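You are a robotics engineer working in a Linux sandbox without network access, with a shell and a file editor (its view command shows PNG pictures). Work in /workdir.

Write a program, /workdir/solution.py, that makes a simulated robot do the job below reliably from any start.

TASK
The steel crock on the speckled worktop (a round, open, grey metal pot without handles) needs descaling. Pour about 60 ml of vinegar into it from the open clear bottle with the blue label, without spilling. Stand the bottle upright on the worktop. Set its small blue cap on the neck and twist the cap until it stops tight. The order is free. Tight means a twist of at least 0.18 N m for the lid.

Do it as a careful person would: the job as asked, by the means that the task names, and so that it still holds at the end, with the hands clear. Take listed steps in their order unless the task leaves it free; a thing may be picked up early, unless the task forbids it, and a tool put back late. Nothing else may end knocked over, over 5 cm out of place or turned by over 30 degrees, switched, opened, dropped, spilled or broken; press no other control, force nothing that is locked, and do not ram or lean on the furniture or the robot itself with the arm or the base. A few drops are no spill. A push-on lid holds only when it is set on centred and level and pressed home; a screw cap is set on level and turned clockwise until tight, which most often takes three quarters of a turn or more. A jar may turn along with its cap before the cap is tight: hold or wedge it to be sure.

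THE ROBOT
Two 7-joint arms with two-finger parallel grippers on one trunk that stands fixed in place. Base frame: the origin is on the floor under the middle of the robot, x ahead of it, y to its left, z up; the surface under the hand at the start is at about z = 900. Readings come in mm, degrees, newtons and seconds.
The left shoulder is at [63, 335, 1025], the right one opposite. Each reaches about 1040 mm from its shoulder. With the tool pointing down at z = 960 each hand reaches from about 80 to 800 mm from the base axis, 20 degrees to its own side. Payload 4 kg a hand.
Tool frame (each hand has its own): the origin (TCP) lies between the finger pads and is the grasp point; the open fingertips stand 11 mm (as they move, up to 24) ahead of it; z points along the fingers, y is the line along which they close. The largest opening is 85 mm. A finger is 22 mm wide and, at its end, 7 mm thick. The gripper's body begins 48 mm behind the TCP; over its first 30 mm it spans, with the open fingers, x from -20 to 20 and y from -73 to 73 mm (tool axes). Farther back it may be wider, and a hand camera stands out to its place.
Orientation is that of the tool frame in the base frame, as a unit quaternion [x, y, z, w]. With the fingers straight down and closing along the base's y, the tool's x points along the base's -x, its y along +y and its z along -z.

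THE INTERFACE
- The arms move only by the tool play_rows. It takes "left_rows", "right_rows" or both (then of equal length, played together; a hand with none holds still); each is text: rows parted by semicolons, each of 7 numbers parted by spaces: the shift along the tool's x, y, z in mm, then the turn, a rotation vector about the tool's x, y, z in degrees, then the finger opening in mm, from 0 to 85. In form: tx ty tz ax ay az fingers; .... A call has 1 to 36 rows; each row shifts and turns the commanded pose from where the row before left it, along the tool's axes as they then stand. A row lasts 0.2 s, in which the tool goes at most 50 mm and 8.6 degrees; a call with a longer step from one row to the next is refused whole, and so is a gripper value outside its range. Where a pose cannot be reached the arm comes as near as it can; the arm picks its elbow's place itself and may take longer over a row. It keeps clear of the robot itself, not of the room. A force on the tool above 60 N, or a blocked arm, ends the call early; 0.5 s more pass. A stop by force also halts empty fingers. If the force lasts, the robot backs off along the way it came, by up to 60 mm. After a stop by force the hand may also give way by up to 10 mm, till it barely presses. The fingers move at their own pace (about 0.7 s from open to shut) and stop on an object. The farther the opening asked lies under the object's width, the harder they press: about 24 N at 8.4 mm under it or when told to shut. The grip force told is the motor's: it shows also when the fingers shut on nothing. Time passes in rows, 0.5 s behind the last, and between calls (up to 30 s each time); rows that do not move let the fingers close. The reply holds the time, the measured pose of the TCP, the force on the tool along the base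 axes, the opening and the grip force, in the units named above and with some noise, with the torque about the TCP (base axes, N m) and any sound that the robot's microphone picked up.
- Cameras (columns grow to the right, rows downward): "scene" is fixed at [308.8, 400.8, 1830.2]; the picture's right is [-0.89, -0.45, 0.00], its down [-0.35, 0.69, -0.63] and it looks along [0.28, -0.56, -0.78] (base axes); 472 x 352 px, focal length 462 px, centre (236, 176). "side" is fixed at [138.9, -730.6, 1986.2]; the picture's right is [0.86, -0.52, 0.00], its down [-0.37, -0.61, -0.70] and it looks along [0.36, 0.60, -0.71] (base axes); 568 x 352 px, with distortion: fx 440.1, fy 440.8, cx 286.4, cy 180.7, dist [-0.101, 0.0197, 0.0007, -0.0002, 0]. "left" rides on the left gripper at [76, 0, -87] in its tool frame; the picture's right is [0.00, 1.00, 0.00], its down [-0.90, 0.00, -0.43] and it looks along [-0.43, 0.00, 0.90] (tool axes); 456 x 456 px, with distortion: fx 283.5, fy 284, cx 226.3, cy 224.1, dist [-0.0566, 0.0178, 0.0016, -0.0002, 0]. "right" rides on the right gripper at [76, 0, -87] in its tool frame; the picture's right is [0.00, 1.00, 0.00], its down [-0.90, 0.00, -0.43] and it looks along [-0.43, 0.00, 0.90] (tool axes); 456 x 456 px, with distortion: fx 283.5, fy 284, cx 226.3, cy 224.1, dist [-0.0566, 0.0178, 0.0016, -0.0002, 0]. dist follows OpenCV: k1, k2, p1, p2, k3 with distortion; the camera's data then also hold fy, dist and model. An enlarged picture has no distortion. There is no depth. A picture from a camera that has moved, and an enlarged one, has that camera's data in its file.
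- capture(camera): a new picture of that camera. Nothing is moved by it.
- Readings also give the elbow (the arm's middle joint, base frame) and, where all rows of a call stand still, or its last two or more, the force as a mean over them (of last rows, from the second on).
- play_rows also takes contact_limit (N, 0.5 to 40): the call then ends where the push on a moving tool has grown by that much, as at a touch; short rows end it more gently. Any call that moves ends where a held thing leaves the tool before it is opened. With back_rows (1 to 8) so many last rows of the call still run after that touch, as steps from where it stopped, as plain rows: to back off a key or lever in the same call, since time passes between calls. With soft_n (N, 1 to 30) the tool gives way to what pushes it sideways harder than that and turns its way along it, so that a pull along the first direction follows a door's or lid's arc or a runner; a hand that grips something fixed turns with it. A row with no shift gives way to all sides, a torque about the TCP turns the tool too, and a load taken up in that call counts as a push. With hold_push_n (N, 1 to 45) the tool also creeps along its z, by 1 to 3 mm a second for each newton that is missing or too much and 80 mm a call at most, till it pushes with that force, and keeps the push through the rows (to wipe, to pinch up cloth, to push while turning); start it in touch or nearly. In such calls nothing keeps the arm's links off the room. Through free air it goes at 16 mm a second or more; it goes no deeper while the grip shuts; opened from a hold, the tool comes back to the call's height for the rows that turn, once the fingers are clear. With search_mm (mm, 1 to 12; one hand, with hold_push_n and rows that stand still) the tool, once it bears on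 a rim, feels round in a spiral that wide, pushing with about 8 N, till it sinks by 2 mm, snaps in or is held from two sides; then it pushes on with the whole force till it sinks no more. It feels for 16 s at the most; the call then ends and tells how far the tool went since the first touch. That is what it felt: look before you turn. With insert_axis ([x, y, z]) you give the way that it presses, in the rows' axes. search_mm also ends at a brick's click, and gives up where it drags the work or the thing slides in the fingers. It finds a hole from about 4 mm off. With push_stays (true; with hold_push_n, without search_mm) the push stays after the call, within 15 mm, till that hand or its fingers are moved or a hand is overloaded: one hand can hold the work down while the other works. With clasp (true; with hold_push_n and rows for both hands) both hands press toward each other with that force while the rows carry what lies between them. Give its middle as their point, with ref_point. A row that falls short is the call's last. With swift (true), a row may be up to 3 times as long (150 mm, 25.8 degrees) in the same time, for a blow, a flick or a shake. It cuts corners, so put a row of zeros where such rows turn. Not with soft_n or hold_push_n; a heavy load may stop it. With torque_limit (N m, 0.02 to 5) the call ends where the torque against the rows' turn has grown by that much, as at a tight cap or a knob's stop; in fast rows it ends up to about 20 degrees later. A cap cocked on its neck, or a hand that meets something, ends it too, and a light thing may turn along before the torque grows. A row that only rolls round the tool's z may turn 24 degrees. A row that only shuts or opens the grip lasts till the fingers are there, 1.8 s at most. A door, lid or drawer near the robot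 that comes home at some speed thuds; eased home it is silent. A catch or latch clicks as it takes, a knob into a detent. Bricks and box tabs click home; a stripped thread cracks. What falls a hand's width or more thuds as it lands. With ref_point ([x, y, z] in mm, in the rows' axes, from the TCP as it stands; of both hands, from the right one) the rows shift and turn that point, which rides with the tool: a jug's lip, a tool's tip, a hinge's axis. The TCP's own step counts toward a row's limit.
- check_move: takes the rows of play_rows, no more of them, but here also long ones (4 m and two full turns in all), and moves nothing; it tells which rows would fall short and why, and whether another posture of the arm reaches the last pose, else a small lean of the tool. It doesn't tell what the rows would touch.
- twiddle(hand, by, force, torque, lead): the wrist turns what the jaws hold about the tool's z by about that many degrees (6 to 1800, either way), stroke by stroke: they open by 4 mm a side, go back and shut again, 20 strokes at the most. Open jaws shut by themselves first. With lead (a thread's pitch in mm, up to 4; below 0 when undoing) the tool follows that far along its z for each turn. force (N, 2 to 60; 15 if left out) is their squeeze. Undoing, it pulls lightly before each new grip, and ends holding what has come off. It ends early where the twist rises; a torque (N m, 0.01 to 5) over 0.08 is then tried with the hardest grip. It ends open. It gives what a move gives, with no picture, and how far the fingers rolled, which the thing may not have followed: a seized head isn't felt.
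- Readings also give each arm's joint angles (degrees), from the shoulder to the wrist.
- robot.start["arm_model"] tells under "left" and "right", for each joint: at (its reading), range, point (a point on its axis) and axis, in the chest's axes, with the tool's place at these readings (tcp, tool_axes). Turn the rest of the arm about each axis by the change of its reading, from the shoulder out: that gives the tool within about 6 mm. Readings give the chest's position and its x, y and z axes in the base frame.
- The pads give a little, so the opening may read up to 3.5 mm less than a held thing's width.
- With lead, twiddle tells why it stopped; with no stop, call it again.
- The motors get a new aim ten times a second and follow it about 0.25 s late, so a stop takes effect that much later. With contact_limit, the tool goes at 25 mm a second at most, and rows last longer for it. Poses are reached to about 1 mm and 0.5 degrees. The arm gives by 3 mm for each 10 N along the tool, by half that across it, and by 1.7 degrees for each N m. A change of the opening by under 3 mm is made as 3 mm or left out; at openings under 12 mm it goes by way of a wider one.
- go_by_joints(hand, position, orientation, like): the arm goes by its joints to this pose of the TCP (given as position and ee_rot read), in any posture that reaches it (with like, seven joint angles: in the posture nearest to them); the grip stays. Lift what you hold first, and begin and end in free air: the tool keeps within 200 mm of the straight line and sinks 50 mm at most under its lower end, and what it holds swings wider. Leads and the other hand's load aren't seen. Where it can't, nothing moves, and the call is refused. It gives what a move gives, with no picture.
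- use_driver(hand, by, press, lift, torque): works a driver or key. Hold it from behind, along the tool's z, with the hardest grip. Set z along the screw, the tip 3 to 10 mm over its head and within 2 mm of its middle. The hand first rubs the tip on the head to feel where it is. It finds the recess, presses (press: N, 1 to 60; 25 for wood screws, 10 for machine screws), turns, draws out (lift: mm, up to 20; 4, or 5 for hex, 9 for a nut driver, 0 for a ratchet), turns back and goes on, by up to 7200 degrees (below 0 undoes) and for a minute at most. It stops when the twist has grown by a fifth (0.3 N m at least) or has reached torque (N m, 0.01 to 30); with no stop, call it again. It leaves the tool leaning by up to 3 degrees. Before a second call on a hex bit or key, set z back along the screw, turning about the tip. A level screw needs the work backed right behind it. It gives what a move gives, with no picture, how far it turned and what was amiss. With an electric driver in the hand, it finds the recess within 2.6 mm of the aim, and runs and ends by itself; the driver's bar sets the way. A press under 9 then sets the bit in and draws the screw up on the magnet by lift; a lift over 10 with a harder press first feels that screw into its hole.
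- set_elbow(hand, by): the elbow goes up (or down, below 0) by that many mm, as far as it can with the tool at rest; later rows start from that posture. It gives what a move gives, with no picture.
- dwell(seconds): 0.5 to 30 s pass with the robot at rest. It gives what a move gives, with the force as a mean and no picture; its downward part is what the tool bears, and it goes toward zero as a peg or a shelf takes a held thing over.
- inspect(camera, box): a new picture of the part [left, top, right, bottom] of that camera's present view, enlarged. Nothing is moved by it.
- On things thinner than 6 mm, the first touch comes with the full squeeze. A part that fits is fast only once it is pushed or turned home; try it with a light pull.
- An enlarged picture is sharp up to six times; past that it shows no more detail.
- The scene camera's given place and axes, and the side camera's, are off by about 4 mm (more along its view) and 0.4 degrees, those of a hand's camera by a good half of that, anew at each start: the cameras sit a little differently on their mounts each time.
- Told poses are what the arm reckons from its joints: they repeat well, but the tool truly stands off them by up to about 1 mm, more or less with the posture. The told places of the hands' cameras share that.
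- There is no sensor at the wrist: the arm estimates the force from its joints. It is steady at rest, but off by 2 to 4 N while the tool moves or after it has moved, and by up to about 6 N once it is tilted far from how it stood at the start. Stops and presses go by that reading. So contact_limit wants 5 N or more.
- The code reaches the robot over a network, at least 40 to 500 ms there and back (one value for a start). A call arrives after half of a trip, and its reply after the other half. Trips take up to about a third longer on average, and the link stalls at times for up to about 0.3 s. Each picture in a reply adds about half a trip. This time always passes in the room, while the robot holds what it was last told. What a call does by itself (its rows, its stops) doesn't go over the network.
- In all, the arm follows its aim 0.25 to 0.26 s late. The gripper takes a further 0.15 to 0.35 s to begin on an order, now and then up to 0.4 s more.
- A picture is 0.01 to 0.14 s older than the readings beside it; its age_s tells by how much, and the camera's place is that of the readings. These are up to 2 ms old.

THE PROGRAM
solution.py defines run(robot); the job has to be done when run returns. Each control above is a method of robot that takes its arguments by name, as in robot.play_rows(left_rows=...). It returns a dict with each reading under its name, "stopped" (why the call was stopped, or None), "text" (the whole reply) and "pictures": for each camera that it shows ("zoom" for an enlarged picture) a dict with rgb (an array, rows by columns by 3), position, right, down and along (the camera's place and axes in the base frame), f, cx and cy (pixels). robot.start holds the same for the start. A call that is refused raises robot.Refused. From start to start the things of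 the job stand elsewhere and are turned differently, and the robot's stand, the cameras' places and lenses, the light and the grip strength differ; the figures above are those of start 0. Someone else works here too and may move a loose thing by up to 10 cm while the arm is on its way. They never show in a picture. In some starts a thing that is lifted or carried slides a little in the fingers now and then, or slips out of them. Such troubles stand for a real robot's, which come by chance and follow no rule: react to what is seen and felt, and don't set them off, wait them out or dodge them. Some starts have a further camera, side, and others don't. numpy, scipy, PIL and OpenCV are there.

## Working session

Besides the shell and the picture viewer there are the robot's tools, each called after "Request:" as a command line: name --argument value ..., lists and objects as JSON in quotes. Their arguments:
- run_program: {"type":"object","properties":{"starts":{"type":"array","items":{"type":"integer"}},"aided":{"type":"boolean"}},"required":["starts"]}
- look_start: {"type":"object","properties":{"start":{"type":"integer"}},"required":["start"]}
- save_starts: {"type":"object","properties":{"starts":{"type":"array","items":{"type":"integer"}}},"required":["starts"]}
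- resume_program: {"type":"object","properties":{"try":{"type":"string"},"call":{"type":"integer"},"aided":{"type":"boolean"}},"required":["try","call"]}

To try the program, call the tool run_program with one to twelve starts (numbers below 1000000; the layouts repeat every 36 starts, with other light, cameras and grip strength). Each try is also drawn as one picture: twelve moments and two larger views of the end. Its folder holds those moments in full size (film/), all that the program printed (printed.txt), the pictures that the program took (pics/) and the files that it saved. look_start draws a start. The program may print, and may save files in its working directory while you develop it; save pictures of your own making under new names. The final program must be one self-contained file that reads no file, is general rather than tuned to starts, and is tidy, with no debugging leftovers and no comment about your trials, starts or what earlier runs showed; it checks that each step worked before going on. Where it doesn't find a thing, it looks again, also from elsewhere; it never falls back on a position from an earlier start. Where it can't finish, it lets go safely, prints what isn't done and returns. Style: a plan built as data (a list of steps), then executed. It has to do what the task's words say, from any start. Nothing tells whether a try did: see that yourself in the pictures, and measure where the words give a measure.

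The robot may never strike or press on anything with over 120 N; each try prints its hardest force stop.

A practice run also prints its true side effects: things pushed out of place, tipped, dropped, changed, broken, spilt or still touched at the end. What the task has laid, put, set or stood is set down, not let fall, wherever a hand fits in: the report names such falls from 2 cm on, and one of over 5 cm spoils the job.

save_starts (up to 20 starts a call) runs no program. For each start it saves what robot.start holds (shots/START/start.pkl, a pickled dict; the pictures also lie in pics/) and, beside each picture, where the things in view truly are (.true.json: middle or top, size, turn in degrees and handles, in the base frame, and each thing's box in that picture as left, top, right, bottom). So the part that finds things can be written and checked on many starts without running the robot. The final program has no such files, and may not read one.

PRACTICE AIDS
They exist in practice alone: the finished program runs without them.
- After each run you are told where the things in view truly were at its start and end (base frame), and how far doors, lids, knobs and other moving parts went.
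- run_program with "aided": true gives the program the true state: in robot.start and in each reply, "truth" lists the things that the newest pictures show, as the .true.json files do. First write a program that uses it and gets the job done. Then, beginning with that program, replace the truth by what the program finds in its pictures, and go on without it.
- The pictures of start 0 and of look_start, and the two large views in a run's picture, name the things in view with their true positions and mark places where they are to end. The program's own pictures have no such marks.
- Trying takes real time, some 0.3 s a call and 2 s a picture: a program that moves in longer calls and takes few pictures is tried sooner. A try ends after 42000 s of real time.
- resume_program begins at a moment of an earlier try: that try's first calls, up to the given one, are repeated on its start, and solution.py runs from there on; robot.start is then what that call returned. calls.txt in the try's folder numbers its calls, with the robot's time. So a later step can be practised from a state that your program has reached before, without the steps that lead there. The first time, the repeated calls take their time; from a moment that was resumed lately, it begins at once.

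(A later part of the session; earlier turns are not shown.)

```bash
cd /workdir; cat src/steps.py
```

```text
# ---------------------------------------------------------------- what is known of the room

Looks = namedtuple("Looks", "height radius sure again")


class Scene:
    """Where the things stand, and the ways to look for them."""

    # A close-up's middle and radius; the score that finds a thing, and the one that confirms it.
    LOOKS = {"bottle": Looks(115, 110, 0.55, 0.45), "crock": Looks(115, 130, 0.6, 0.33), "cap": Looks(9, 55, 0.65, 0.4)}
    # Which camera, how far to its own side, and the x and y that it looks at.
    SURVEY = [("right", 520, 430, -520), ("left", 60, 430, 60), ("right", 330, 430, -330),
              ("left", 170, 720, 170), ("right", 170, 720, -170)]

    def __init__(self, rig):
        self.rig, self.worktop = rig, None
        self.place, self.missing = {}, set(SIZE)

    def room(self, hand, without=(), avoid=None, floor=TOP):
        """What this hand has to keep clear of; `avoid` are balls that stand for the other arm."""
        front, sink, clutter = (self.worktop.front, self.worktop.sink, self.worktop.clutter) if self.worktop else (270, 150, [])
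        things = [(*foot[:2], SIZE[name][0] + 8 * (name == "crock"), SIZE[name][1])
                  for name, foot in self.place.items() if name not in without]
        return Room(front, sink, things + clutter, avoid or self.rig.balls(OTHER[hand]), floor)

    def balls(self, *names):
        """Balls that cover these things."""
        cover = {"bottle": {15: 34, 45: 34, 75: 34, 110: 32, 140: 26, 170: 22}, "crock": {15: 70, 60: 70, 110: 70}, "cap": {8: 24}}
        return [(self.place[name] + np.outer(list(cover[name]), UP), np.array(list(cover[name].values())))
                for name in names if name in self.place]

    def candidates(self, hand, name, picture):
        """Where a thing may be: where it last was, then wherever the whole picture suggests."""
        if name not in self.missing:
            yield self.place[name]
        picture = (picture or self.rig.capture(hand)).hiding(self.balls("bottle") if name == "cap" else [])
        yield from (foot for foot, score in guesses(picture, name, (600, -100), (330, 600), 2) if score > 0.2)

    def sight(self, hand, name, picture=None):
        """Whether this hand's camera shows the thing from where it is; its place is kept."""
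        looks, confirmed = self.LOOKS[name], False
        for guess in self.candidates(hand, name, picture):
            close_up = self.rig.close_up(hand, guess + UP * looks.height, looks.radius)
            for foot, score in guesses(close_up, name, guess, (24, 24), 1):
                if score > looks.sure:
                    self.place[name] = foot
                    self.missing.discard(name)
                    return True
                confirmed |= name not in self.missing and score > looks.again and apart(foot, self.place[name]) < 20
        return confirmed

    def swing(self, hand, q):
        return self.rig.swing(hand, q, self.room(hand, floor=TOP + BOTTLE_H))

    def look_from(self, hand, side, target, avoid=None):
        room = self.room(hand, avoid=avoid, floor=TOP + BOTTLE_H)
        view = plan_view(self.rig.arm[hand], self.rig.joints(hand), side, target, room)
        return view is not None and self.swing(hand, view["posture"])

    def survey(self):
        """Look over the whole worktop for the things, its edges and whatever else stands on it."""
        pictures = []
        for hand, *view in [(hand,) for hand in SIDE] + self.SURVEY:
            if not view or self.look_from(hand, view[0], at_height(view[1:], TOP)):
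                pictures.append(self.rig.capture(hand))
                for name in SIZE:
                    if name in self.missing:
                        self.sight(hand, name, pictures[-1])
        return pictures

    def search(self, name, hands, avoid=None):
        """Look for a thing from other places until it shows."""
        for side in 330, 520, 130:
            for hand in hands:
                targets = [(720, SIDE[hand] * side / 2), (450, SIDE[hand] * side * 0.8)]
                for target in [self.place[name]] if name in self.place else targets:
                    if self.look_from(hand, side, at_height(target, TOP + 60), avoid) and self.sight(hand, name):
                        return True
        self.missing.add(name)
        return False

    def spots(self, also=()):
        """Bare places on the worktop, well inside its edges, that the bottle could stand on."""
        spots = at_height([(self.worktop.front + x, y) for x in range(65, 300, 40) for y in range(-480, 300, 50)], TOP)
        spots = np.vstack([spots, *also])
        bare = self.worktop.room_at(spots[:, :2]) > 50
        for name, foot in self.place.items():
            bare &= name == "bottle" or apart(spots, foot) > SIZE[name][0] + 70
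        return spots[bare]


# ---------------------------------------------------------------- the job

class Job:
    """The steps of the job, and the state that they share."""

    def __init__(self, robot):
        self.rig = Rig(robot)
        self.scene = Scene(self.rig)
        self.holder, self.helper = SIDE
        self.mishaps = Counter()
        self.way_out = {hand: [] for hand in SIDE}
        self.grip = self.label = self.stood_at = None
        self.levels, self.to_keep, self.poured = [], None, False
        self.cap_route = self.cap_held = self.cap_bias = None
        self.seated = False

    # -- both hands

    def withdraw(self, hand):
        """Open the hand and take it back the way that it came."""
        way, self.way_out[hand] = self.way_out[hand], []
        if way:
            self.rig.fingers(hand, OPEN if hand == self.holder else CAP_OPEN)
            self.rig.slide(hand, *way, shift=18)

    def free_hands(self):
        """Put down what the hands hold and take them clear."""
        if self.cap_held is not None and self.rig.holds(self.helper, CAP_R):
            self.put_cap_back()
        self.cap_held = None
        self.withdraw(self.helper)
        if self.grip and self.rig.holds(self.holder, BOTTLE_R):
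            self.put_bottle_down()
        self.grip = None
        self.withdraw(self.holder)

    def find_things(self):
        scene = self.scene
        self.free_hands()
        if not scene.worktop:
            pictures = scene.survey()
            scene.worktop = Worktop([picture.hiding(scene.balls(*SIZE)) for picture in pictures])
        for name in SIZE:
            if name in scene.missing and not scene.search(name, SIDE) and name != "cap":
                raise Failed(f"the {name} is not to be seen")

    # -- the bottle

    def held(self):
        """The holder's routes, beginning where it is now."""
        return Routes(self.rig.arm[self.holder], self.rig.joints(self.holder))

    def swept(self, hand, route):
        """Balls that cover an arm now and along a route."""
        centres, radii = self.rig.arm[hand].balls(np.vstack([route["trace"], self.rig.joints(hand)]), OPEN)
        return centres.reshape(-1, 3), np.tile(radii, len(centres)) + 30

    def choose_holder(self):
        """The route of the hand that can best take the bottle and pour."""
        scene, options = self.scene, []
        for hand in SIDE:
            shoulder = self.rig.arm[OTHER[hand]].point[:2], np.full(2, 70.0)
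            room, free = scene.room(hand, avoid=shoulder), scene.room(hand, ["bottle"], shoulder)
            routes = plan_grasp(self.rig.arm[hand], scene.place["bottle"], room, free).best(40)
            route = (routes if self.poured else plan_pour(routes, Grip(), scene.place["crock"], free)).winner()
            if route:
                options.append((route["worth"] - 0.3 * self.mishaps[hand], hand, route))
        if not options:
            raise Failed("neither hand has a free way to take the bottle and pour")
        _, self.holder, route = max(options, key=lambda option: option[0])
        self.helper = OTHER[self.holder]
        return route

    def look_at_bottle(self, planned):
        if not self.scene.sight(self.holder, "bottle"):
            self.scene.missing.add("bottle")
            raise Failed("the bottle is not where it was")
        if apart(self.scene.place["bottle"], planned) > 20:
            raise Failed("the bottle stands elsewhere now")

    def close_on_bottle(self, yaw):
        """From before the standing bottle: look again, slide round it and shut the fingers."""
        rig, hand, planned = self.rig, self.holder, self.scene.place["bottle"]
        far, near, *_ = Grip().approach(planned, yaw)
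        self.way_out[hand] = [far]
        rig.move(hand, near)
        self.look_at_bottle(planned)
        far, near, before, round_it = Grip().approach(self.scene.place["bottle"], yaw)
        self.way_out[hand] = [before, near, far]
        rig.move(hand, before, round_it, shift=15)
        rig.fingers(hand, SHUT)
        if not rig.holds(hand, BOTTLE_R):
            raise Failed("the fingers did not shut on the bottle")

    def check_grip(self):
        """Follow a slide of the upright bottle by its label, and note what shows of its level."""
        p, axes = self.rig.pose(self.holder)
        foot = p + axes @ Grip().point(0.0)
        picture = self.rig.close_up(self.holder, foot + UP * 90, 43)
        shift, score = label_shift(picture, foot)
        if score > 0.25:
            self.label = shift if self.label is None else self.label
            self.grip = Grip(GRIP_HEIGHT + self.label - shift)
        self.levels.append(level_scores(picture, foot + UP * (shift if score > 0.25 else 0)))
        if not -8 < self.grip.height - GRIP_HEIGHT < 18:
            raise Failed("the bottle slid in the fingers")

    def carry(self, *goals, shift=15, turn=4):
        """Move the held bottle, keeping track of it even if it is lost on the way."""
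        try:
            self.rig.move(self.holder, *goals, shift=shift, turn=turn)
        finally:
            p, axes = self.rig.pose(self.holder)
            self.scene.place["bottle"] = at_height(p, TOP)
            way = Grip().approach(p, bearing(axes[:, 2]))[-2::-1]
            self.way_out[self.holder] = [(at_height(point, max(point[2], p[2])), level) for point, level in way]
        if not self.rig.holds(self.holder, BOTTLE_R):
            raise Failed("the bottle slipped out of the fingers")

    def take_bottle(self):
        rig, scene = self.rig, self.scene
        route, planned = self.choose_holder(), scene.place["bottle"]
        swept, crock = self.swept(self.holder, route), scene.place["crock"] + UP * CROCK_H
        rig.fingers(self.holder, OPEN)
        if not (any(scene.look_from(self.helper, side, crock, swept) for side in (500, 330, 600))
                and scene.swing(self.holder, route["posture"])):
            self.mishaps[self.holder] += 1
            raise Failed("there is no free way to the bottle")
        self.look_at_bottle(planned)
        self.close_on_bottle(route["grasp_yaw"])
        self.grip, self.label, self.stood_at = Grip(), None, scene.place["bottle"]
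        self.check_grip()
        self.carry(self.grip.upright(self.stood_at, route["grasp_yaw"], LOW_LIFT), shift=8)
        self.check_grip()

    def volume(self):
        """The ml in the bottle by the pictures taken since the last pour, and how clearly they show it."""
        scores = np.mean(self.levels, 0)
        return np.interp(LEVELS[np.argmax(scores)], *ML_BY_LEVEL), scores.max()

    def crock_stays(self, planned, route):
        scene = self.scene
        if not (scene.sight(self.helper, "crock") or scene.search("crock", [self.helper], self.swept(self.holder, route))):
            raise Failed("the crock is not to be seen")
        return apart(scene.place["crock"], planned) < 20

    def tip_over_crock(self, extra_tilt):
        """Carry the bottle to the crock and tilt it; false if the crock turns out to stand elsewhere."""
        crock, room = self.scene.place["crock"], self.scene.room(self.holder, ["bottle"])
        route = plan_pour(self.held(), self.grip, crock, room).winner()
        if not route:
            raise Failed("there is no free way to pour with this grip")
        yaw, side = route["yaw"], route["side"]
        beside = self.grip.beside(crock, yaw, side)
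        start, end = self.grip.carry(*self.rig.pose(self.holder), beside, yaw, route["lift"])
        legs = steps_for(*start, *end, 150, 180)
        for leg in range(legs):
            if not self.crock_stays(crock, route):
                return False
            self.carry(between(*start, *end, leg / legs), between(*start, *end, (leg + 1) / legs))
        self.check_grip()
        if self.to_keep is None:
            self.to_keep = self.volume()[0] - WANTED_ML
        last = min(self.grip.roll_for(np.interp(self.to_keep, *TILT_BY_ML) + extra_tilt), FULL_ROLL)
        first = self.grip.roll_for(np.interp(self.to_keep + WANTED_ML, *TILT_BY_ML) - 6)

        def rolled(start, end):
            return [self.grip.pouring(self.scene.place["crock"], yaw, side, roll) for roll in np.linspace(start, end, 4)]

        try:
            self.carry(rolled(READY_ROLL, first)[0])
            if not self.crock_stays(crock, route):
                return False
            self.carry(*rolled(READY_ROLL, first), turn=2.5)
            self.carry(*rolled(first, last), turn=0.6)
            self.rig.call("dwell", seconds=8)
            self.carry(*rolled(last, READY_ROLL))
        finally:
            self.carry(self.grip.upright(beside, yaw, LOW_LIFT))
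        return True

    def pour(self):
        if self.poured:
            return
        for extra_tilt in 0.0, 1.5, 3.0:
            if not any(self.tip_over_crock(extra_tilt) for _ in range(4)):
                raise Failed("the crock does not stay in one place")
            self.levels, self.poured = [], True
            self.rig.call("dwell", seconds=1)
            self.check_grip()
            left, clear = self.volume()
            self.poured = clear < 0.25 or left < self.to_keep + 12
            if self.poured:
                return
        raise Failed("too little has left the bottle")

    def set_down(self, route):
        """Carry the bottle to the route's spot, lower it until the worktop bears it, and let go."""
        rig, hand, spot, yaw = self.rig, self.holder, at_height(route["spot"], TOP), route["yaw"]
        self.carry(*self.grip.carry(*rig.pose(hand), spot, yaw, route["lift"]), self.grip.upright(spot, yaw, LOW_LIFT))
        heights = [rig.pose(hand)[0][2]]
        while len(heights) < 3 or heights[-2] - heights[-1] > 3:
            if not rig.slide(hand, self.grip.upright(spot, yaw, -25), shift=2, contact_limit=6):
                raise Failed("nothing bears the bottle")
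            heights.append(rig.pose(hand)[0][2])
            if heights[-1] < TOP + self.grip.height + 3:
                break
        self.grip = None
        far, near, before, _ = Grip().approach(spot, yaw)
        self.way_out[hand] = [before, near, far]
        rig.fingers(hand, OPEN)

    def put_bottle_down(self):
        """Stand the bottle on the nearest bare place."""
        here = self.scene.place["bottle"]
        spots = np.vstack([self.scene.spots([here]), self.stood_at])
        spots[:, 2] = apart(spots, here) / 150
        route = plan_set_down(self.held(), self.grip, spots, self.scene.room(self.holder, ["bottle"])).winner()
        yaw = bearing(self.rig.pose(self.holder)[1][:, 2])
        self.set_down(route or {"spot": here if self.scene.worktop.room_at([here[:2]]) > 30 else self.stood_at,
                                "yaw": yaw, "lift": LOW_LIFT})

    def plan_cap(self, bottle, holding):
        """The helper's route with the cap, while the holder, in this posture, steadies the bottle."""
        centres, radii = self.rig.arm[self.holder].balls(holding, 2 * BOTTLE_R)
        room = self.scene.room(self.helper, ["bottle", "cap"], (centres[0], radii))
        room.cylinders.append((*bottle[:2], BOTTLE_R, BOTTLE_H))
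        routes = plan_fetch(self.rig.arm[self.helper], self.scene.place["cap"], room).best(60)
        wrist = len(Arm.LINKS) + 2
        room = self.scene.room(self.helper, ["bottle", "cap"], (centres[0, :wrist], radii[:wrist]))
        return plan_twist(routes, bottle, room).winner()

    def stand_bottle(self):
        """Stand the bottle where the helper can reach both the cap and the neck."""
        scene = self.scene
        scene.sight(self.helper, "cap")
        self.check_grip()
        spots = np.vstack([scene.spots(), self.stood_at])
        reach = apart(spots, self.rig.arm[self.helper].point[0])
        spots[:, 2] = np.maximum(reach - 540, 0) / 300 + apart(spots, scene.place["bottle"]) / 1200
        routes = plan_set_down(self.held(), self.grip, spots, scene.room(self.holder, ["bottle"]))
        options = []
        while len(routes) and len(options) < (5 if any(worth > 1 for worth, _ in options) else 14):
            route = routes.winner()
            with_cap = self.plan_cap(route["spot"], route["holding"]) if "cap" in scene.place else route
            options.append((route["worth"] + (with_cap["worth"] if with_cap else -3), route))
            routes.keep(apart(routes["spot"], route["spot"]) + np.abs(routes["yaw"] - route["yaw"]) > 60)
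        if not options:
            self.mishaps[self.holder] += 1
            raise Failed("there is no free way to a place for the bottle")
        self.set_down(max(options, key=lambda option: option[0])[1])

    def steady_bottle(self):
        yaw = bearing(self.rig.pose(self.holder)[1][:, 2])
        self.rig.move(self.holder, self.way_out[self.holder][0], shift=15)
        self.close_on_bottle(yaw)

    # -- the cap

    def cap_in_hand(self):
        """Where the held cap shows in the helper's frame."""
        p, axes = self.rig.pose(self.helper)
        foot = p + axes @ self.cap_held
        foot, score = fit(self.rig.close_up(self.helper, foot + UP * 9, 36), "cap", foot, (8, 8, 8), 2)
        return axes.T @ (foot - p)

    def check_cap(self):
        if not self.rig.holds(self.helper, CAP_R):
            self.cap_held = None
            raise Failed("the cap is not in the fingers")

    def look_at_cap(self, planned):
        if not self.scene.sight(self.helper, "cap"):
            self.scene.missing.add("cap")
            raise Failed("the cap is not where it was")
        if apart(self.scene.place["cap"], planned) > 20:
            raise Failed("the cap lies elsewhere now")
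        return self.scene.place["cap"]

    def take_cap(self):
        rig, scene, hand = self.rig, self.scene, self.helper
        if self.seated or self.cap_held is not None and rig.holds(hand, CAP_R):
            return
        self.withdraw(hand)
        if "cap" in scene.missing and not scene.search("cap", [hand]):
            raise Failed("the cap is not to be seen", "find the things")
        planned = scene.place["cap"]
        route = self.cap_route = self.plan_cap(scene.place["bottle"], rig.joints(self.holder))
        if not route:
            self.mishaps[self.holder] += 1
            raise Failed("there is no free way with the cap", "find the things")
        rig.fingers(hand, CAP_OPEN)
        if not scene.swing(hand, route["posture"]):
            raise Failed("there is no free way to the cap")
        p, axes = pinching(self.look_at_cap(planned), route["yaw"], route["pitch"])
        self.way_out[hand] = [(p + UP * CAP_HOVER, axes), (route["above"], axes)]
        rig.move(hand, (p + UP * CAP_HOVER, axes), shift=20)
        cap = self.look_at_cap(planned)
        p, axes = pinching(cap, route["yaw"], route["pitch"])
        rig.move(hand, (p + UP * 22, axes), shift=10)
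        rig.slide(hand, (p, axes), shift=4, contact_limit=8)
        rig.fingers(hand, SHUT)
        self.check_cap()
        p, axes = rig.pose(hand)
        cap = fit(rig.close_up(hand, cap + UP * 9, 36), "cap", cap, (8, 8, 0), 2)[0]
        self.cap_held = axes.T @ (cap - p)
        self.cap_bias = self.cap_in_hand() - self.cap_held
        rig.move(hand, self.way_out[hand][0], shift=8)
        self.check_cap()
        self.way_out[hand] = self.way_out[hand][1:]
        rig.move(hand, *self.way_out[hand], shift=15)
        self.check_cap()

    def put_cap_back(self):
        rig, hand, route = self.rig, self.helper, self.cap_route
        p, axes = pinching(self.scene.place["cap"], route["yaw"], route["pitch"])
        rig.slide(hand, *self.way_out[hand], (route["above"], axes), (p + UP * 20, axes), shift=15)
        rig.slide(hand, (p - UP * 3, axes), shift=2, contact_limit=6)
        self.way_out[hand] = [(p + UP * CAP_HOVER, axes), (route["above"], axes)]

    def seat_cap(self):
        """Line the cap up with the ring on the neck, and let it feel its way down onto the thread."""
        rig, hand, route, bottle = self.rig, self.helper, self.cap_route, self.scene.place["bottle"]
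        if self.seated:
            return
        over, axes = over_ring(bottle, route["neck_yaw"], route["pitch"])
        p, now = rig.pose(hand)
        self.way_out[hand] = [(over, axes)]
        rig.move(hand, (at_height(p, over[2]), now), (over, axes), shift=15)
        self.check_cap()
        self.cap_held = self.cap_in_hand() - self.cap_bias
        neck, score = fit(rig.close_up(hand, bottle + UP * RING_HIGH, 45), "bottle", bottle, (16, 16, 0), 2)
        neck = neck if score > 0.3 else bottle
        neck = neck + heading(120.0 * self.mishaps["seat"]) * 3 * (self.mishaps["seat"] > 0)
        rig.move(hand, *[(at_height(neck, TOP + CAP_ON_RIM + gap) - axes @ self.cap_held, axes) for gap in (20, 7)], shift=8)
        rig.play(hand, [rig.pose(hand)] * 2, hold_push_n=6, search_mm=4, insert_axis=(axes.T @ -UP).tolist())
        self.check_cap()
        self.cap_held = self.cap_in_hand() - self.cap_bias
        p, axes = rig.pose(hand)
        if (p + axes @ self.cap_held)[2] > TOP + (CAP_ON_RIM + CAP_SEATED) / 2:
            self.mishaps["seat"] += 1
            raise Failed("the cap did not sink onto the neck")
        self.seated, self.cap_held = True, None
        self.scene.place.pop("cap")

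    def cap_on_neck(self, hand):
        """Where the cap shows on the neck."""
        foot = self.scene.place["bottle"] + UP * CAP_SEATED
        foot, score = fit(self.rig.close_up(hand, foot + UP * 9, 45), "cap", foot, (14, 14, 0), 2)
        if score < 0.35:
            self.seated = False
            self.scene.missing.add("cap")
            raise Failed("the cap is not on the neck", "take the cap")
        return foot

    def find_cap_axis(self):
        """Look at the cap from both ends of a stroke, so that the camera's own error drops out."""
        rig, hand, yaw = self.rig, self.helper, self.cap_route["neck_yaw"]
        rig.fingers(hand, CAP_OPEN)
        p, axes = rig.pose(hand)
        rig.move(hand, (at_height(p, TOP + CAP_SEATED + 40), axes), shift=8)
        seen = []
        for turn in 0, STROKE:
            rig.move(hand, pinching(self.scene.place["bottle"] + UP * (CAP_SEATED + 15), yaw + turn), turn=8)
            seen.append(self.cap_on_neck(hand))
        return (seen[0] + seen[1]) / 2 + np.cross(UP, seen[1] - seen[0]) / (2 * np.tan(np.radians(STROKE / 2)))

    def stroke(self, foot, by, pace, torque):
        """Grip the cap anew and turn it clockwise; gives the angle, and whether the twist ended it."""
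        rig, hand, yaw = self.rig, self.helper, self.cap_route["neck_yaw"] + STROKE
        rig.fingers(hand, CAP_LOOSE)
        rig.move(hand, pinching(foot, yaw), shift=8, turn=8)
        rig.fingers(hand, SHUT)
        if not rig.holds(hand, CAP_R):
            raise Failed("the fingers did not shut on the cap")
        p, axes = rig.pose(hand)
        poses = [(p, tool_axes(yaw - angle, 90.0)) for angle in np.arange(pace, by + 1, pace)]
        stopped = rig.play(hand, poses, hold_push_n=4, torque_limit=torque)
        return turn_between(axes, rig.pose(hand)[1])[2], "torque" in (stopped or "")

    def tighten_cap(self):
        """Turn until the twist stops the wrist, and stops it again at once with a fresh grip."""
        foot, turned, was_stopped = self.find_cap_axis(), 0.0, False
        for _ in range(9):
            angle, stopped = self.stroke(foot, STROKE, 8, 0.35)
            turned += angle
            if stopped and was_stopped and angle < 30:
                break
            was_stopped = stopped
        else:
            raise Failed("the cap turns without getting tight")
        self.stroke(foot, 12, 1.5, 0.5)

    def let_go(self):
        self.withdraw(self.helper)
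        self.withdraw(self.holder)
        self.scene.look_from(self.helper, 330, self.scene.place["bottle"] + UP * BOTTLE_H)
        self.cap_on_neck(self.holder)


Step = namedtuple("Step", "name do tries back")

PLAN = [
    Step("find the things", Job.find_things, 2, "find the things"),
    Step("take the bottle", Job.take_bottle, 8, "find the things"),
    Step("pour 60 ml into the crock", Job.pour, 5, "find the things"),
    Step("stand the bottle on the worktop", Job.stand_bottle, 5, "find the things"),
    Step("steady the bottle", Job.steady_bottle, 3, "find the things"),
    Step("take the cap", Job.take_cap, 8, "take the cap"),
    Step("set the cap on the neck", Job.seat_cap, 6, "take the cap"),
    Step("twist the cap tight", Job.tighten_cap, 3, "twist the cap tight"),
    Step("let go", Job.let_go, 1, "let go"),
]


def run(robot):
    job, names, failures = Job(robot), [step.name for step in PLAN], Counter()
    index = reached = 0
    while index < len(PLAN):
        step = PLAN[index]
        try:
            step.do(job)
            index += 1
            reached = max(reached, index)
        except Failed as failure:
            print(f"{step.name}: {failure}")
            failures[step.name] += 1
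            if failures[step.name] >= step.tries:
                break
            index = names.index(failure.back or step.back)
    else:
        print("Done.")
        return
    try:
        job.free_hands()
    except Failed as failure:
        print(f"letting go: {failure}")
    print("Not done:", "; ".join(names[reached:]))
```

```bash
cd /workdir; cat src/picture.py src/vision.py
```

```text
# ---------------------------------------------------------------- pictures

def blur(image, sigma):
    return cv2.GaussianBlur(image, (0, 0), sigma)


class Picture:
    """One picture, with the camera that took it and the balls that cover the arms in it."""

    def __init__(self, data, balls=()):
        self.data, self.balls = data, list(balls)
        self.rgb = np.ascontiguousarray(data["rgb"])
        self.position = np.array(data["position"], float)
        self.axes = np.array([data["right"], data["down"], data["along"]], float)
        self.focal = np.array([data["f"], data.get("fy", data["f"])], float)
        self.centre = np.array([data["cx"], data["cy"]], float)
        self.dist = np.array(data.get("dist", np.zeros(5)), float)
        self.size = np.array(self.rgb.shape[1::-1])

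    def hiding(self, balls):
        """The same picture, with what lies behind further balls left out."""
        return Picture(self.data, self.balls + balls)

    def distort(self, flat):
        k1, k2, p1, p2, k3 = self.dist
        x, y = flat[..., 0], flat[..., 1]
        r2 = np.minimum(x * x + y * y, 2.0)
        grown = 1 + r2 * (k1 + r2 * (k2 + r2 * k3))
        return np.stack([x * grown + 2 * p1 * x * y + p2 * (r2 + 2 * x * x),
                         y * grown + p1 * (r2 + 2 * y * y) + 2 * p2 * x * y], -1)

    def project(self, points):
        local = (np.asarray(points, float) - self.position) @ self.axes.T
        return self.centre + self.focal * self.distort(local[..., :2] / np.maximum(local[..., 2:], 1e-3))

    def rays(self, pixels):
        seen = (np.asarray(pixels, float) - self.centre) / self.focal
        flat = seen.copy()
        for _ in range(8):
            flat += seen - self.distort(flat)
        return unit(np.concatenate([flat, np.ones_like(flat[..., :1])], -1) @ self.axes)

    def pixel_size(self, points):
        return np.linalg.norm(points - self.position, axis=-1) / self.focal[0]

    def sample(self, channel, points):
        """A channel's values where these points show; NaN outside the picture."""
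        pixels = np.moveaxis(self.project(points), -1, 0)[::-1]
        return ndimage.map_coordinates(channel, pixels, order=1, cval=np.nan)

    @cached_property
    def colour(self):
        return np.log(blur(self.rgb.astype(np.float32), 0.7) + 12)

    @cached_property
    def light(self):
        return self.colour[..., :2].mean(-1)

    @cached_property
    def blue(self):
        return self.colour[..., 2] - self.colour[..., 0]

    @cached_property
    def speckle(self):
        """Contrast in all directions at once: near 1 on the worktop, near 0 on plain things."""
        down, right = np.gradient(np.log(np.exp(self.light) + 50))
        a, b, c = (blur(v, 1.5) for v in (right * right, down * down, right * down))
        least = np.sqrt(np.maximum((a + b) / 2 - np.hypot((a - b) / 2, c), 0))
        return np.minimum(least / np.percentile(least, 80), 1)

    @cached_property
    def unhidden(self):
        """1 where no arm is in the way, else 0."""
        rays = self.rays(np.dstack(np.meshgrid(*(np.arange(2, n, 4) for n in self.size))))
        free = np.ones(rays.shape[:2], bool)
        for centres, radii in self.balls:
            to = centres - self.position
            square = (to ** 2).sum(-1) - radii ** 2
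            free &= (rays @ to[square > 0].T < np.sqrt(square[square > 0])).all(-1)
        return cv2.resize(free.astype(np.float32), tuple(self.size))


def grid(centre, reach, step):
    """Points on a grid round a centre, out to `reach` along each of the three axes."""
    lines = [np.arange(-int(r / step), int(r / step) + 1) * step for r in reach]
    return centre + np.stack(np.meshgrid(*lines, indexing="ij"), -1).reshape(-1, 3)


def round_about(picture, feet, angles, radius, height):
    """Points round upright axes, at angles that count from the side facing the camera."""
    toward = bearing(picture.position - feet)[:, None] + angles
    return feet[:, None] + heading(toward) * radius + np.multiply.outer(height, UP)


def contrast(picture, channel, inner, outer, scale):
    """For each pair of points, 1 if the channel is clearly higher at the inner one."""
    step = np.tanh((picture.sample(channel, inner) - picture.sample(channel, outer)) / scale)
    return np.nan_to_num(step * picture.sample(picture.unhidden, inner))


def cap_score(picture, feet, margin):
    """How much of the outline of a blue cap shows at each of these places."""
    angles = np.arange(-172.5, 180, 15)
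    near = np.abs(angles) < 90

    def outline(grown):
        return round_about(picture, feet, angles, CAP_R + grown, np.where(near, -grown, CAP_H + grown))

    inner = outline(-margin)
    blue = np.sort(np.nan_to_num(picture.sample(picture.blue, inner), nan=-1))[:, -5]
    return contrast(picture, picture.blue, inner, outline(margin), 0.4).mean(-1) * np.clip(0.6 + 3 * blue, 0.2, 1)


def bottle_score(picture, feet, margin):
    """How much of the blue ring on a bottle's neck shows at each of these places."""
    angles = np.arange(-105, 106, 15)

    def ring(grown, height):
        return round_about(picture, feet, angles, RING_R + grown, height)

    inset = min(margin, 1.5)
    outer_side = contrast(picture, picture.blue, ring(-inset / 2, RING_LOW + inset), ring(margin, RING_LOW - margin), 0.4)
    inner_side = contrast(picture, picture.blue, ring(0, RING_HIGH - 1), ring(-2.5 - margin, RING_HIGH + margin), 0.4)
    body = round_about(picture, feet, np.tile([-90, 0, 90], 3), 14, np.repeat([25, 50, 75], 3))
    beside = round_about(picture, feet, np.tile([-90, 90], 3), 45, np.repeat([25, 50, 75], 2))
    label = picture.sample(picture.blue, body).mean(-1) - picture.sample(picture.blue, beside).mean(-1)
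    return (2 * outer_side + inner_side).mean(-1) / 3 * np.clip(np.nan_to_num(0.6 + 2.5 * label, nan=0.9), 0.5, 1)


def crock_score(picture, feet, margin):
    """How much of a crock's bright rim, with plain steel on both sides, shows at each of these places."""
    angles = np.arange(-172.5, 180, 15)
    near = np.abs(angles) < 90

    def rim(grown, lower=0.0):
        return round_about(picture, feet, angles, CROCK_R - 1.5 + grown, CROCK_H - lower)

    gap = 2 + 2 * margin
    shine = np.max([contrast(picture, picture.light, rim(off), rim(-gap), 0.4) for off in (-margin / 2, 0, margin / 2)], 0)
    line = np.minimum(shine, np.where(near, contrast(picture, picture.light, rim(0), rim(1, gap + 2), 0.4), 1))
    plain = np.concatenate([rim(-25), rim(0, 45)[:, near]], 1)
    rough = np.nan_to_num(picture.sample(picture.speckle, plain), nan=0.5).mean(-1)
    return (shine + line).mean(-1) / 2 * np.clip(1.5 - 1.5 * rough, 0, 1)


SCORE = {"bottle": bottle_score, "crock": crock_score, "cap": cap_score}


def fit(picture, name, foot, reach, step):
    """The best place for a thing near a guess, and its score."""
    finest = float(picture.pixel_size(foot + UP * SIZE[name][1]))
    while True:
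        feet = grid(foot, reach, step)
        scores = SCORE[name](picture, feet, max(step * 0.7, 1.5 * finest, 0.8))
        foot = feet[np.argmax(scores)]
        if step < max(finest, 0.3):
            return foot, scores.max()
        reach, step = np.minimum(reach, 1.5 * step), step / 2


def guesses(picture, name, centre, reach, count=3):
    """The likeliest places of a thing on the worktop, best first."""
    feet = grid(at_height(centre, TOP), (*reach, 0), 4)
    tops = feet + UP * SIZE[name][1]
    feet = feet[picture.sample(picture.unhidden, tops) > 0]
    scores, found = SCORE[name](picture, feet, 3.0), []
    while len(found) < 2 * count and len(feet):
        best = feet[np.argmax(scores)]
        found.append(fit(picture, name, best, (6, 6, 0), 2))
        others = apart(feet, best) > 25
        feet, scores = feet[others], scores[others]
    return sorted(found, key=lambda guess: -guess[1])[:count]


class Worktop:
    """The worktop's front edge, the sink's near edge, what is bare and what else stands there."""
    STEP, BLEED = 5.0, 12.0
    X, Y = np.arange(150, 1000, STEP), np.arange(-800, 700, STEP)

    def __init__(self, pictures):
        self.pictures = pictures
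        self.cells = at_height(np.dstack(np.meshgrid(self.X, self.Y, indexing="ij")), TOP)
        speckle = self.speckle(self.cells)
        with_top = (self.Y > -350) & (self.Y < 100)
        self.front = self.edge(self.X, np.ma.median(np.ma.masked_invalid(speckle[:, with_top]), 1), 220, 450, 8) + self.BLEED
        basin = (self.X > self.front + 220) & (self.X < self.front + 480)
        self.sink = self.edge(self.Y, -np.ma.median(np.ma.masked_invalid(speckle[basin]), 0), 50, 550, 16) - self.BLEED
        x, y = self.cells[..., 0], self.cells[..., 1]
        top = (x > self.front) & (x < self.front + WORKTOP_DEPTH - 40) & (y < self.sink)
        plain = ndimage.binary_opening(top & (speckle < 0.5), iterations=2)
        self.free = ndimage.distance_transform_edt(top & ~plain & np.isfinite(speckle)) * self.STEP
        self.clutter = self.cylinders(plain)

    def speckle(self, points):
        """The most speckle that any picture shows behind these points; NaN where none shows them."""
        seen = [np.where(p.sample(p.unhidden, points) > 0.9, p.sample(blur(p.speckle, 3), points), np.nan)
                for p in self.pictures]
        return np.fmax.reduce(seen)

    @staticmethod
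    def edge(line, profile, low, high, width):
        """Where a profile steps up most."""
        profile = np.interp(line, line[~np.ma.getmaskarray(profile)], profile.compressed())
        step = np.convolve(profile, np.r_[np.ones(width), -np.ones(width)], "same")
        return float(line[np.argmax(np.where((line > low) & (line < high), step, -np.inf))])

    def cylinders(self, plain):
        """Upright cylinders (x, y, radius, height) that cover the plain patches, handles included."""
        depth, found = ndimage.distance_transform_edt(plain) * self.STEP, []
        while depth.max() > 18:
            radius, middle = depth.max(), self.cells.reshape(-1, 3)[np.argmax(depth)]
            found.append((middle[0], middle[1], 0.75 * radius + 42, CLUTTER_H))
            depth[np.linalg.norm(self.cells - middle, axis=-1) < radius + 25] = 0
        return found

    def room_at(self, xy):
        """How far the worktop is bare round these places."""
        index = (np.asarray(xy) - [self.X[0], self.Y[0]]) / self.STEP
        return ndimage.map_coordinates(self.free, index.T, order=1)


def label_shift(picture, foot):
    """How far above its due place the top edge of the held bottle's label shows."""
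    shifts = np.arange(-45, 25, 0.5)
    feet = foot + np.multiply.outer(shifts, UP)
    score = 0
    for angles, edge in (np.arange(-70, 71, 5), LABEL_HIGH), (np.arange(115, 246, 5), LABEL_HIGH - 3):
        under, over = (round_about(picture, feet, angles, BOTTLE_R, edge + off) for off in (-1.5, 1.5))
        blue = np.nan_to_num(np.clip(picture.sample(picture.blue, under) * 3 + 1.5, 0, 1))
        score = score + (contrast(picture, picture.blue, under, over, 0.3) * blue).mean(-1)
    return shifts[np.argmax(score)], score.max()


LEVELS = np.arange(18.0, 116.0, 0.5)


def level_scores(picture, foot):
    """For each of LEVELS, how much the bottle's far wall looks like the vinegar's surface there.

    The vinegar hides what is behind it: under its edge there is no speckle and no label.
    """
    wall = round_about(picture, foot + np.multiply.outer(LEVELS, UP), np.arange(140.0, 221), BOTTLE_R - 2.5, 0.0)
    red, green, blue = (picture.sample(picture.colour[..., i], wall) for i in range(3))
    looks = np.nan_to_num(np.stack([3 * (red - green), blue - green, 0.7 * green]))
    change = np.linalg.norm((looks[..., 4:] - looks[..., :-4])[[0, 2]], axis=0)
    busy = np.log(change.mean(1) + 0.2 * np.nan_to_num(blue - red > -0.15).mean(1) + 0.02)
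    edge = np.tanh(np.linalg.norm(ndimage.gaussian_filter(looks, (0, 2.5, 2), order=(0, 1, 0)), axis=0) * 25).mean(1)
    scores = np.zeros(len(LEVELS))
    for i, level in enumerate(LEVELS):
        under, over = busy[(LEVELS > 27) & (LEVELS < level - 2)], busy[(LEVELS > level) & (LEVELS < level + 15)]
        if len(under) > 3 and len(over) > 10:
            scores[i] = max(over.mean() - (under.mean() + under[-20:].mean()) / 2, 0) * edge[i]
    return scores
```

```bash
cd /workdir; cat src/rig.py src/plan.py; cat dev/wrap.py dev/dry.py dev/wet.py
```

```text
# ---------------------------------------------------------------- the robot

class Rig:
    """The robot's controls, in terms of poses in the base frame."""

    def __init__(self, robot):
        self.robot, self.now = robot, robot.start
        self.arm = {hand: Arm(robot.start, hand) for hand in SIDE}
        self.opening = {hand: OPEN for hand in SIDE}
        self.first = {hand: (Picture(robot.start["pictures"][hand]), self.pose(hand)) for hand in SIDE}

    def call(self, name, **arguments):
        try:
            reply = getattr(self.robot, name)(**arguments)
        except self.robot.Refused as refusal:
            raise Failed(f"{name} was refused: {refusal}") from refusal
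        if "left_position" in reply:
            self.now = reply
        return reply

    def pose(self, hand):
        return np.array(self.now[hand + "_position"]), Rotation.from_quat(self.now[hand + "_ee_rot"]).as_matrix()

    def joints(self, hand):
        return np.array(self.now[hand + "_joint angles"])

    def width(self, hand):
        return self.now[hand + "_width"]

    def balls(self, hand):
        centres, radii = self.arm[hand].balls(self.joints(hand), self.width(hand))
        return centres[0], radii

    def is_at(self, hand, p, axes, within=5.0):
        """Whether the hand stands within so many mm, and half as many degrees, of a pose."""
        now, now_axes = self.pose(hand)
        return max(np.linalg.norm(now - p), 2 * np.linalg.norm(turn_between(now_axes, axes))) < within

    def play(self, hand, poses, **options):
        """One row to each pose; gives the reason for a stop, or None."""
        for first in range(0, len(poses), 36):
            rows, (last, last_axes) = [], self.pose(hand)
            for p, axes in poses[first:first + 36]:
                row = [*(last_axes.T @ (p - last)), *turn_between(last_axes, axes), self.opening[hand]]
                rows.append(" ".join(f"{value:.3f}" for value in row))
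                last, last_axes = p, axes
            stopped = self.call("play_rows", **{hand + "_rows": ";".join(rows)}, **options)["stopped"]
            if stopped:
                return stopped
        return None

    def slide(self, hand, *goals, shift=25.0, turn=6.0, **options):
        """Straight lines through the goals, at most `shift` mm and `turn` degrees a row."""
        poses, last = [], self.pose(hand)
        for goal in goals:
            count = steps_for(*last, *goal, shift, turn)
            poses += [between(*last, *goal, (i + 1) / count) for i in range(count)]
            last = goal
        return self.play(hand, poses, **options)

    def move(self, hand, *goals, **pace):
        """Like slide, but the hand has to arrive."""
        stopped = self.slide(hand, *goals, **pace)
        if not stopped and not self.is_at(hand, *goals[-1], within=2):
            stopped = self.slide(hand, goals[-1], **pace)
        if stopped or not self.is_at(hand, *goals[-1]):
            raise Failed(stopped or f"the {hand} hand fell short")

    def fingers(self, hand, opening):
        self.opening[hand] = opening
        self.play(hand, [self.pose(hand)])

    def holds(self, hand, radius):
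        """Whether the fingers are shut on something round of this radius."""
        return self.opening[hand] == SHUT and -5 < self.width(hand) - 2 * radius < 4

    def hop(self, hand, q):
        p, axes = (value[0] for value in self.arm[hand].forward(q)[:2])
        orientation = Rotation.from_matrix(axes).as_quat().tolist()
        try:
            self.call("go_by_joints", hand=hand, position=p.tolist(), orientation=orientation, like=q.tolist())
        except Failed:
            return False
        return self.is_at(hand, p, axes)

    def swing(self, hand, q, room):
        """Take the empty hand to a posture along a free way in the joints."""
        for attempt in range(3):
            hops = joint_path(self.arm[hand], self.joints(hand), q, room, self.width(hand), attempt)
            if hops and all(self.hop(hand, hop) for hop in hops):
                return True
        return False

    def capture(self, hand):
        return Picture(self.call("capture", camera=hand)["pictures"][hand], [self.balls(h) for h in SIDE])

    def close_up(self, hand, target, radius):
        """An enlarged picture of what lies within `radius` of a point."""
        (view, (first, first_axes)), (p, axes) = self.first[hand], self.pose(hand)
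        target = first + first_axes @ axes.T @ (target - p)
        half = np.clip(radius * view.focal[0] / max((target - view.position) @ view.axes[2], 1), 36, 200)
        middle = np.clip(view.project(target), half, view.size - half)
        box = [round(v) for v in (*(middle - half), *(middle + half))]
        return Picture(self.call("inspect", camera=hand, box=box)["pictures"]["zoom"])


# ---------------------------------------------------------------- planning

def plan_view(arm, q, side, target, room):
    """The handiest posture with the camera about `side` mm to its own side, looking at the target."""
    side_of_arm = np.sign(arm.point[0, 1])
    eyes = [(x, side_of_arm * (side + off), z, abs(off) / 400 + abs(x - 325) / 600)
            for x in (250, 325, 400) for off in (-70, 0, 70) for z in (1320, 1390)]
    routes = Routes(arm, np.vstack([q, arm.seeds(14)])).fork(eye=eyes, roll=[0, 180])
    routes.jump(*looking(routes["eye"][:, :3], target, routes["roll"]), room)
    routes.cost += routes["eye"][:, 3] + np.abs(routes.q - q).sum(1) / 900
    return routes.winner()


def plan_grasp(arm, bottle, room, room_without_bottle):
    """Routes that come down before the bottle, slide round it and lift it."""
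    routes = Routes(arm, arm.seeds(40)).fork(grasp_yaw=np.arange(-135, 136, 15))
    routes.jump(*Grip().approach(bottle, routes["grasp_yaw"])[0], room)
    routes.go(Grip().approach(bottle, routes["grasp_yaw"])[1:-1], room)
    return routes.go([Grip().upright(bottle, routes["grasp_yaw"], lift) for lift in (0, LOW_LIFT)], room_without_bottle)


def plan_carry(routes, grip, goal, room):
    """Grow routes that carry the bottle over goal(routes), low down where the way is free."""
    routes.fork(lift=[LOW_LIFT, HIGH_LIFT])
    routes.keep(np.abs(routes["yaw"] - bearing(routes.axes[..., 2])) < 110)
    routes.cost += (routes["lift"] - LOW_LIFT) / 400
    way = grip.carry(routes.p, routes.axes, goal(routes), routes["yaw"], routes["lift"])
    return routes.go(way, room, 2 * BOTTLE_R, grip.balls())


def plan_pour(routes, grip, crock, room):
    """Grow routes that carry the bottle beside the crock, pour and come upright again."""
    def beside(routes):
        return grip.beside(crock, routes["yaw"], routes["side"])

    plan_carry(routes.fork(yaw=np.arange(-120, 121, 15), side=[-1, 1]), grip, beside, room)
    routes.cost += 0.4 * (beside(routes)[:, 1] > room.sink - BOTTLE_R)
    way = [grip.pouring(crock, routes["yaw"], routes["side"], roll) for roll in (READY_ROLL, FULL_ROLL, READY_ROLL)]
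    return routes.go(way + [grip.upright(beside(routes), routes["yaw"], LOW_LIFT)], room, 2 * BOTTLE_R, grip.balls())


def plan_set_down(routes, grip, spots, room):
    """Grow routes that stand the bottle on one of the spots (x, y, cost) and draw back from it."""
    routes.fork(spot=spots, yaw=np.arange(-135, 136, 15))
    routes.cost += routes["spot"][:, 2]
    plan_carry(routes, grip, lambda routes: routes["spot"], room)
    routes.go([grip.upright(routes["spot"], routes["yaw"])], room)
    routes.notes["holding"] = routes.q
    return routes.go(Grip().approach(routes["spot"], routes["yaw"])[-2::-1], room)


def plan_fetch(arm, cap, room):
    """Routes that come down on the cap and lift it, with the hand upright if it can be."""
    routes = Routes(arm, arm.seeds(12)).fork(yaw=np.arange(-180, 180, 30), pitch=[90, 78, 102, 66, 114], veer=[-45, 0, 45])
    routes.cost += np.abs(routes["veer"]) / 500 + np.abs(routes["pitch"] - 90) / 80
    routes.notes["above"] = at_height(cap, TOP + 215) + heading(bearing(arm.point[0] - cap) + routes["veer"]) * 140
    routes.jump(routes["above"], tool_axes(routes["yaw"], routes["pitch"]), room, CAP_OPEN)
    p, axes = pinching(cap, routes["yaw"], routes["pitch"])
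    way = [p + UP * CAP_HOVER, p + UP * 8, p + UP * CAP_HOVER, routes["above"]]
    return routes.go([(point, axes) for point in way], room, CAP_OPEN)


def plan_twist(routes, bottle, room):
    """Grow routes that set the cap on the neck, with room for the wrist to roll through a stroke."""
    routes.fork(swivel=np.arange(-120, 121, 30))
    yaw, pitch = routes["yaw"] + routes["swivel"], routes["pitch"]
    routes.notes["neck_yaw"] = yaw
    p, axes = over_ring(bottle, yaw, pitch)
    neck = at_height(bottle, TOP + CAP_SEATED)
    way = [(at_height(routes.p, p[:, 2]), routes.axes), (p, axes), pinching(neck, yaw, pitch)]
    way += [pinching(neck + UP * 15, yaw + turn) for turn in (0, STROKE)]
    return routes.go(way, room, CAP_OPEN)


# ======== dev wrapper ========
import pickle, time, traceback
np.set_printoptions(precision=1, suppress=True, linewidth=200)
NAMES = {"bottle": "condiment bottle", "crock": "steel crock", "cap": "lid"}
_run = run
def run(robot):
    T, log, pics, out = {}, [], [], open('diag.txt', 'w')
    def say(*a): print(len(log), *a, file=out, flush=True)
    def note(r):
        for t in r.get('truth') or []:
            if t['name'] in T and t['name'] in ('steel crock', 'mug') and np.linalg.norm(np.subtract(t['centre'], T[t['name']]['centre'])) > 4: say('TRUE MOVE', t['name'], T[t['name']]['centre'], t['centre'])
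            T[t['name']] = t
    def true(name):
        t = T.get(NAMES[name]); return np.array(t['centre'], float) - UP * {'bottle': 93, 'crock': 62, 'cap': 9}[name] if t else np.full(3, np.nan)
    note(robot.start)
    call = Rig.call
    def logged(self, name, **k):
        t0 = time.time()
        try: r = call(self, name, **k)
        except Failed as e: say('REFUSED', np.array(k.get('like', 0)), str(e)[:150]); raise
        log.append((name, k, {a: b for a, b in r.items() if a != 'pictures'}, time.time() - t0)); note(r)
        if r.get('stopped'): say('stop:', r['stopped'][:90])
        for a in r:
            if 'out of reach' in a: say('SHORT', str(r[a])[:100])
        return r
    Rig.call = logged
    def spy(owner, name, show):
        f = getattr(owner, name) if owner else globals()[name]
        def g(*a, **k):
            r = f(*a, **k); s = show(r, *a, **k)
            if s: say(name, *s)
            return r
        setattr(owner, name, g) if owner else globals().__setitem__(name, g)
    spy(Scene, 'sight', lambda r, s, hand, name, p=None: (hand, name, r, (s.place[name] - true(name))[:2] if name in s.place else ''))
    spy(None, 'guesses', lambda r, p, name, c, reach, n: reach[0] < 50 and (name, ['%.2f' % g[1] for g in r]))
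    spy(Scene, 'look_from', lambda r, s, hand, side, *a: not r and (hand, side, 'NO VIEW'))
    spy(Worktop, '__init__', lambda r, w, p: (w.front, w.sink, np.array(w.clutter).round().tolist(), 'true', T.get('right kitchen unit worktop', {}).get('top'), T.get('mug', {}).get('centre')))
    spy(None, 'label_shift', lambda r, p, foot: ('%.1f %.2f' % r, 'true', true('bottle') - foot))
    spy(None, 'level_scores', lambda r, p, foot: (LEVELS[r.argmax()], '%.2f' % r.max()))
    spy(Job, 'volume', lambda r, j: ('%.0f %.2f' % r,))
    spy(Job, 'choose_holder', lambda r, j: (j.holder, 'safe %.2f' % r['safe'], r['grasp_yaw'], r.get('yaw'), r.get('side'), r.get('lift')))
    spy(Job, 'set_down', lambda r, j, route: (route['spot'], route['yaw'], route['lift'], 'tcp', j.rig.pose(j.holder)[0]))
    spy(Job, 'cap_in_hand', lambda r, j: (r, 'held', j.cap_held, 'bias', j.cap_bias, 'true', j.rig.pose(j.helper)[1].T @ (true('cap') - j.rig.pose(j.helper)[0])))
    spy(Job, 'cap_on_neck', lambda r, j, hand: (r - true('cap'),))
    spy(Job, 'find_cap_axis', lambda r, j: (r - true('cap'), true('cap') - true('bottle')))
    spy(Job, 'stroke', lambda r, j, *a: ('%.0f' % r[0], r[1], 'w', j.rig.width(j.helper), 'F', j.rig.now[j.helper + '_ft_force']))
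    _fit = fit
    def fit_spy(p, name, foot, reach, step):
        r = _fit(p, name, foot, reach, step)
        if reach[0] > 6: say('fit', name, r[0] - true(name), '%.2f' % r[1])
        return r
    globals()['fit'] = fit_spy
    for i, step in enumerate(PLAN):
        def do(job, step=step):
            say('==', step.name, 't', job.rig.now['t'], 'real %.0f' % (time.time() - began))
            try: step.do(job)
            except Failed as e: say('FAILED', e); raise
            if step.name == 'take the cap': say({k: job.cap_route[k] for k in ('yaw', 'pitch', 'neck_yaw', 'safe')})
        PLAN[i] = step._replace(do=do)
    if DRY:
        TILT_BY_ML[1][:] = [72] * 12
        volume = Job.volume
        Job.volume = lambda j: (volume(j)[0], 0)
    began = time.time()
    try: _run(robot)
    except Exception: say(traceback.format_exc()); raise
    finally:
        say('end', {n: (true(n), T.get(NAMES[n], {}).get('tilt')) for n in NAMES}, 'real %.0f' % (time.time() - began))
        pickle.dump(log, open('log.pkl', 'wb'))
DRY = True
DRY = False
```

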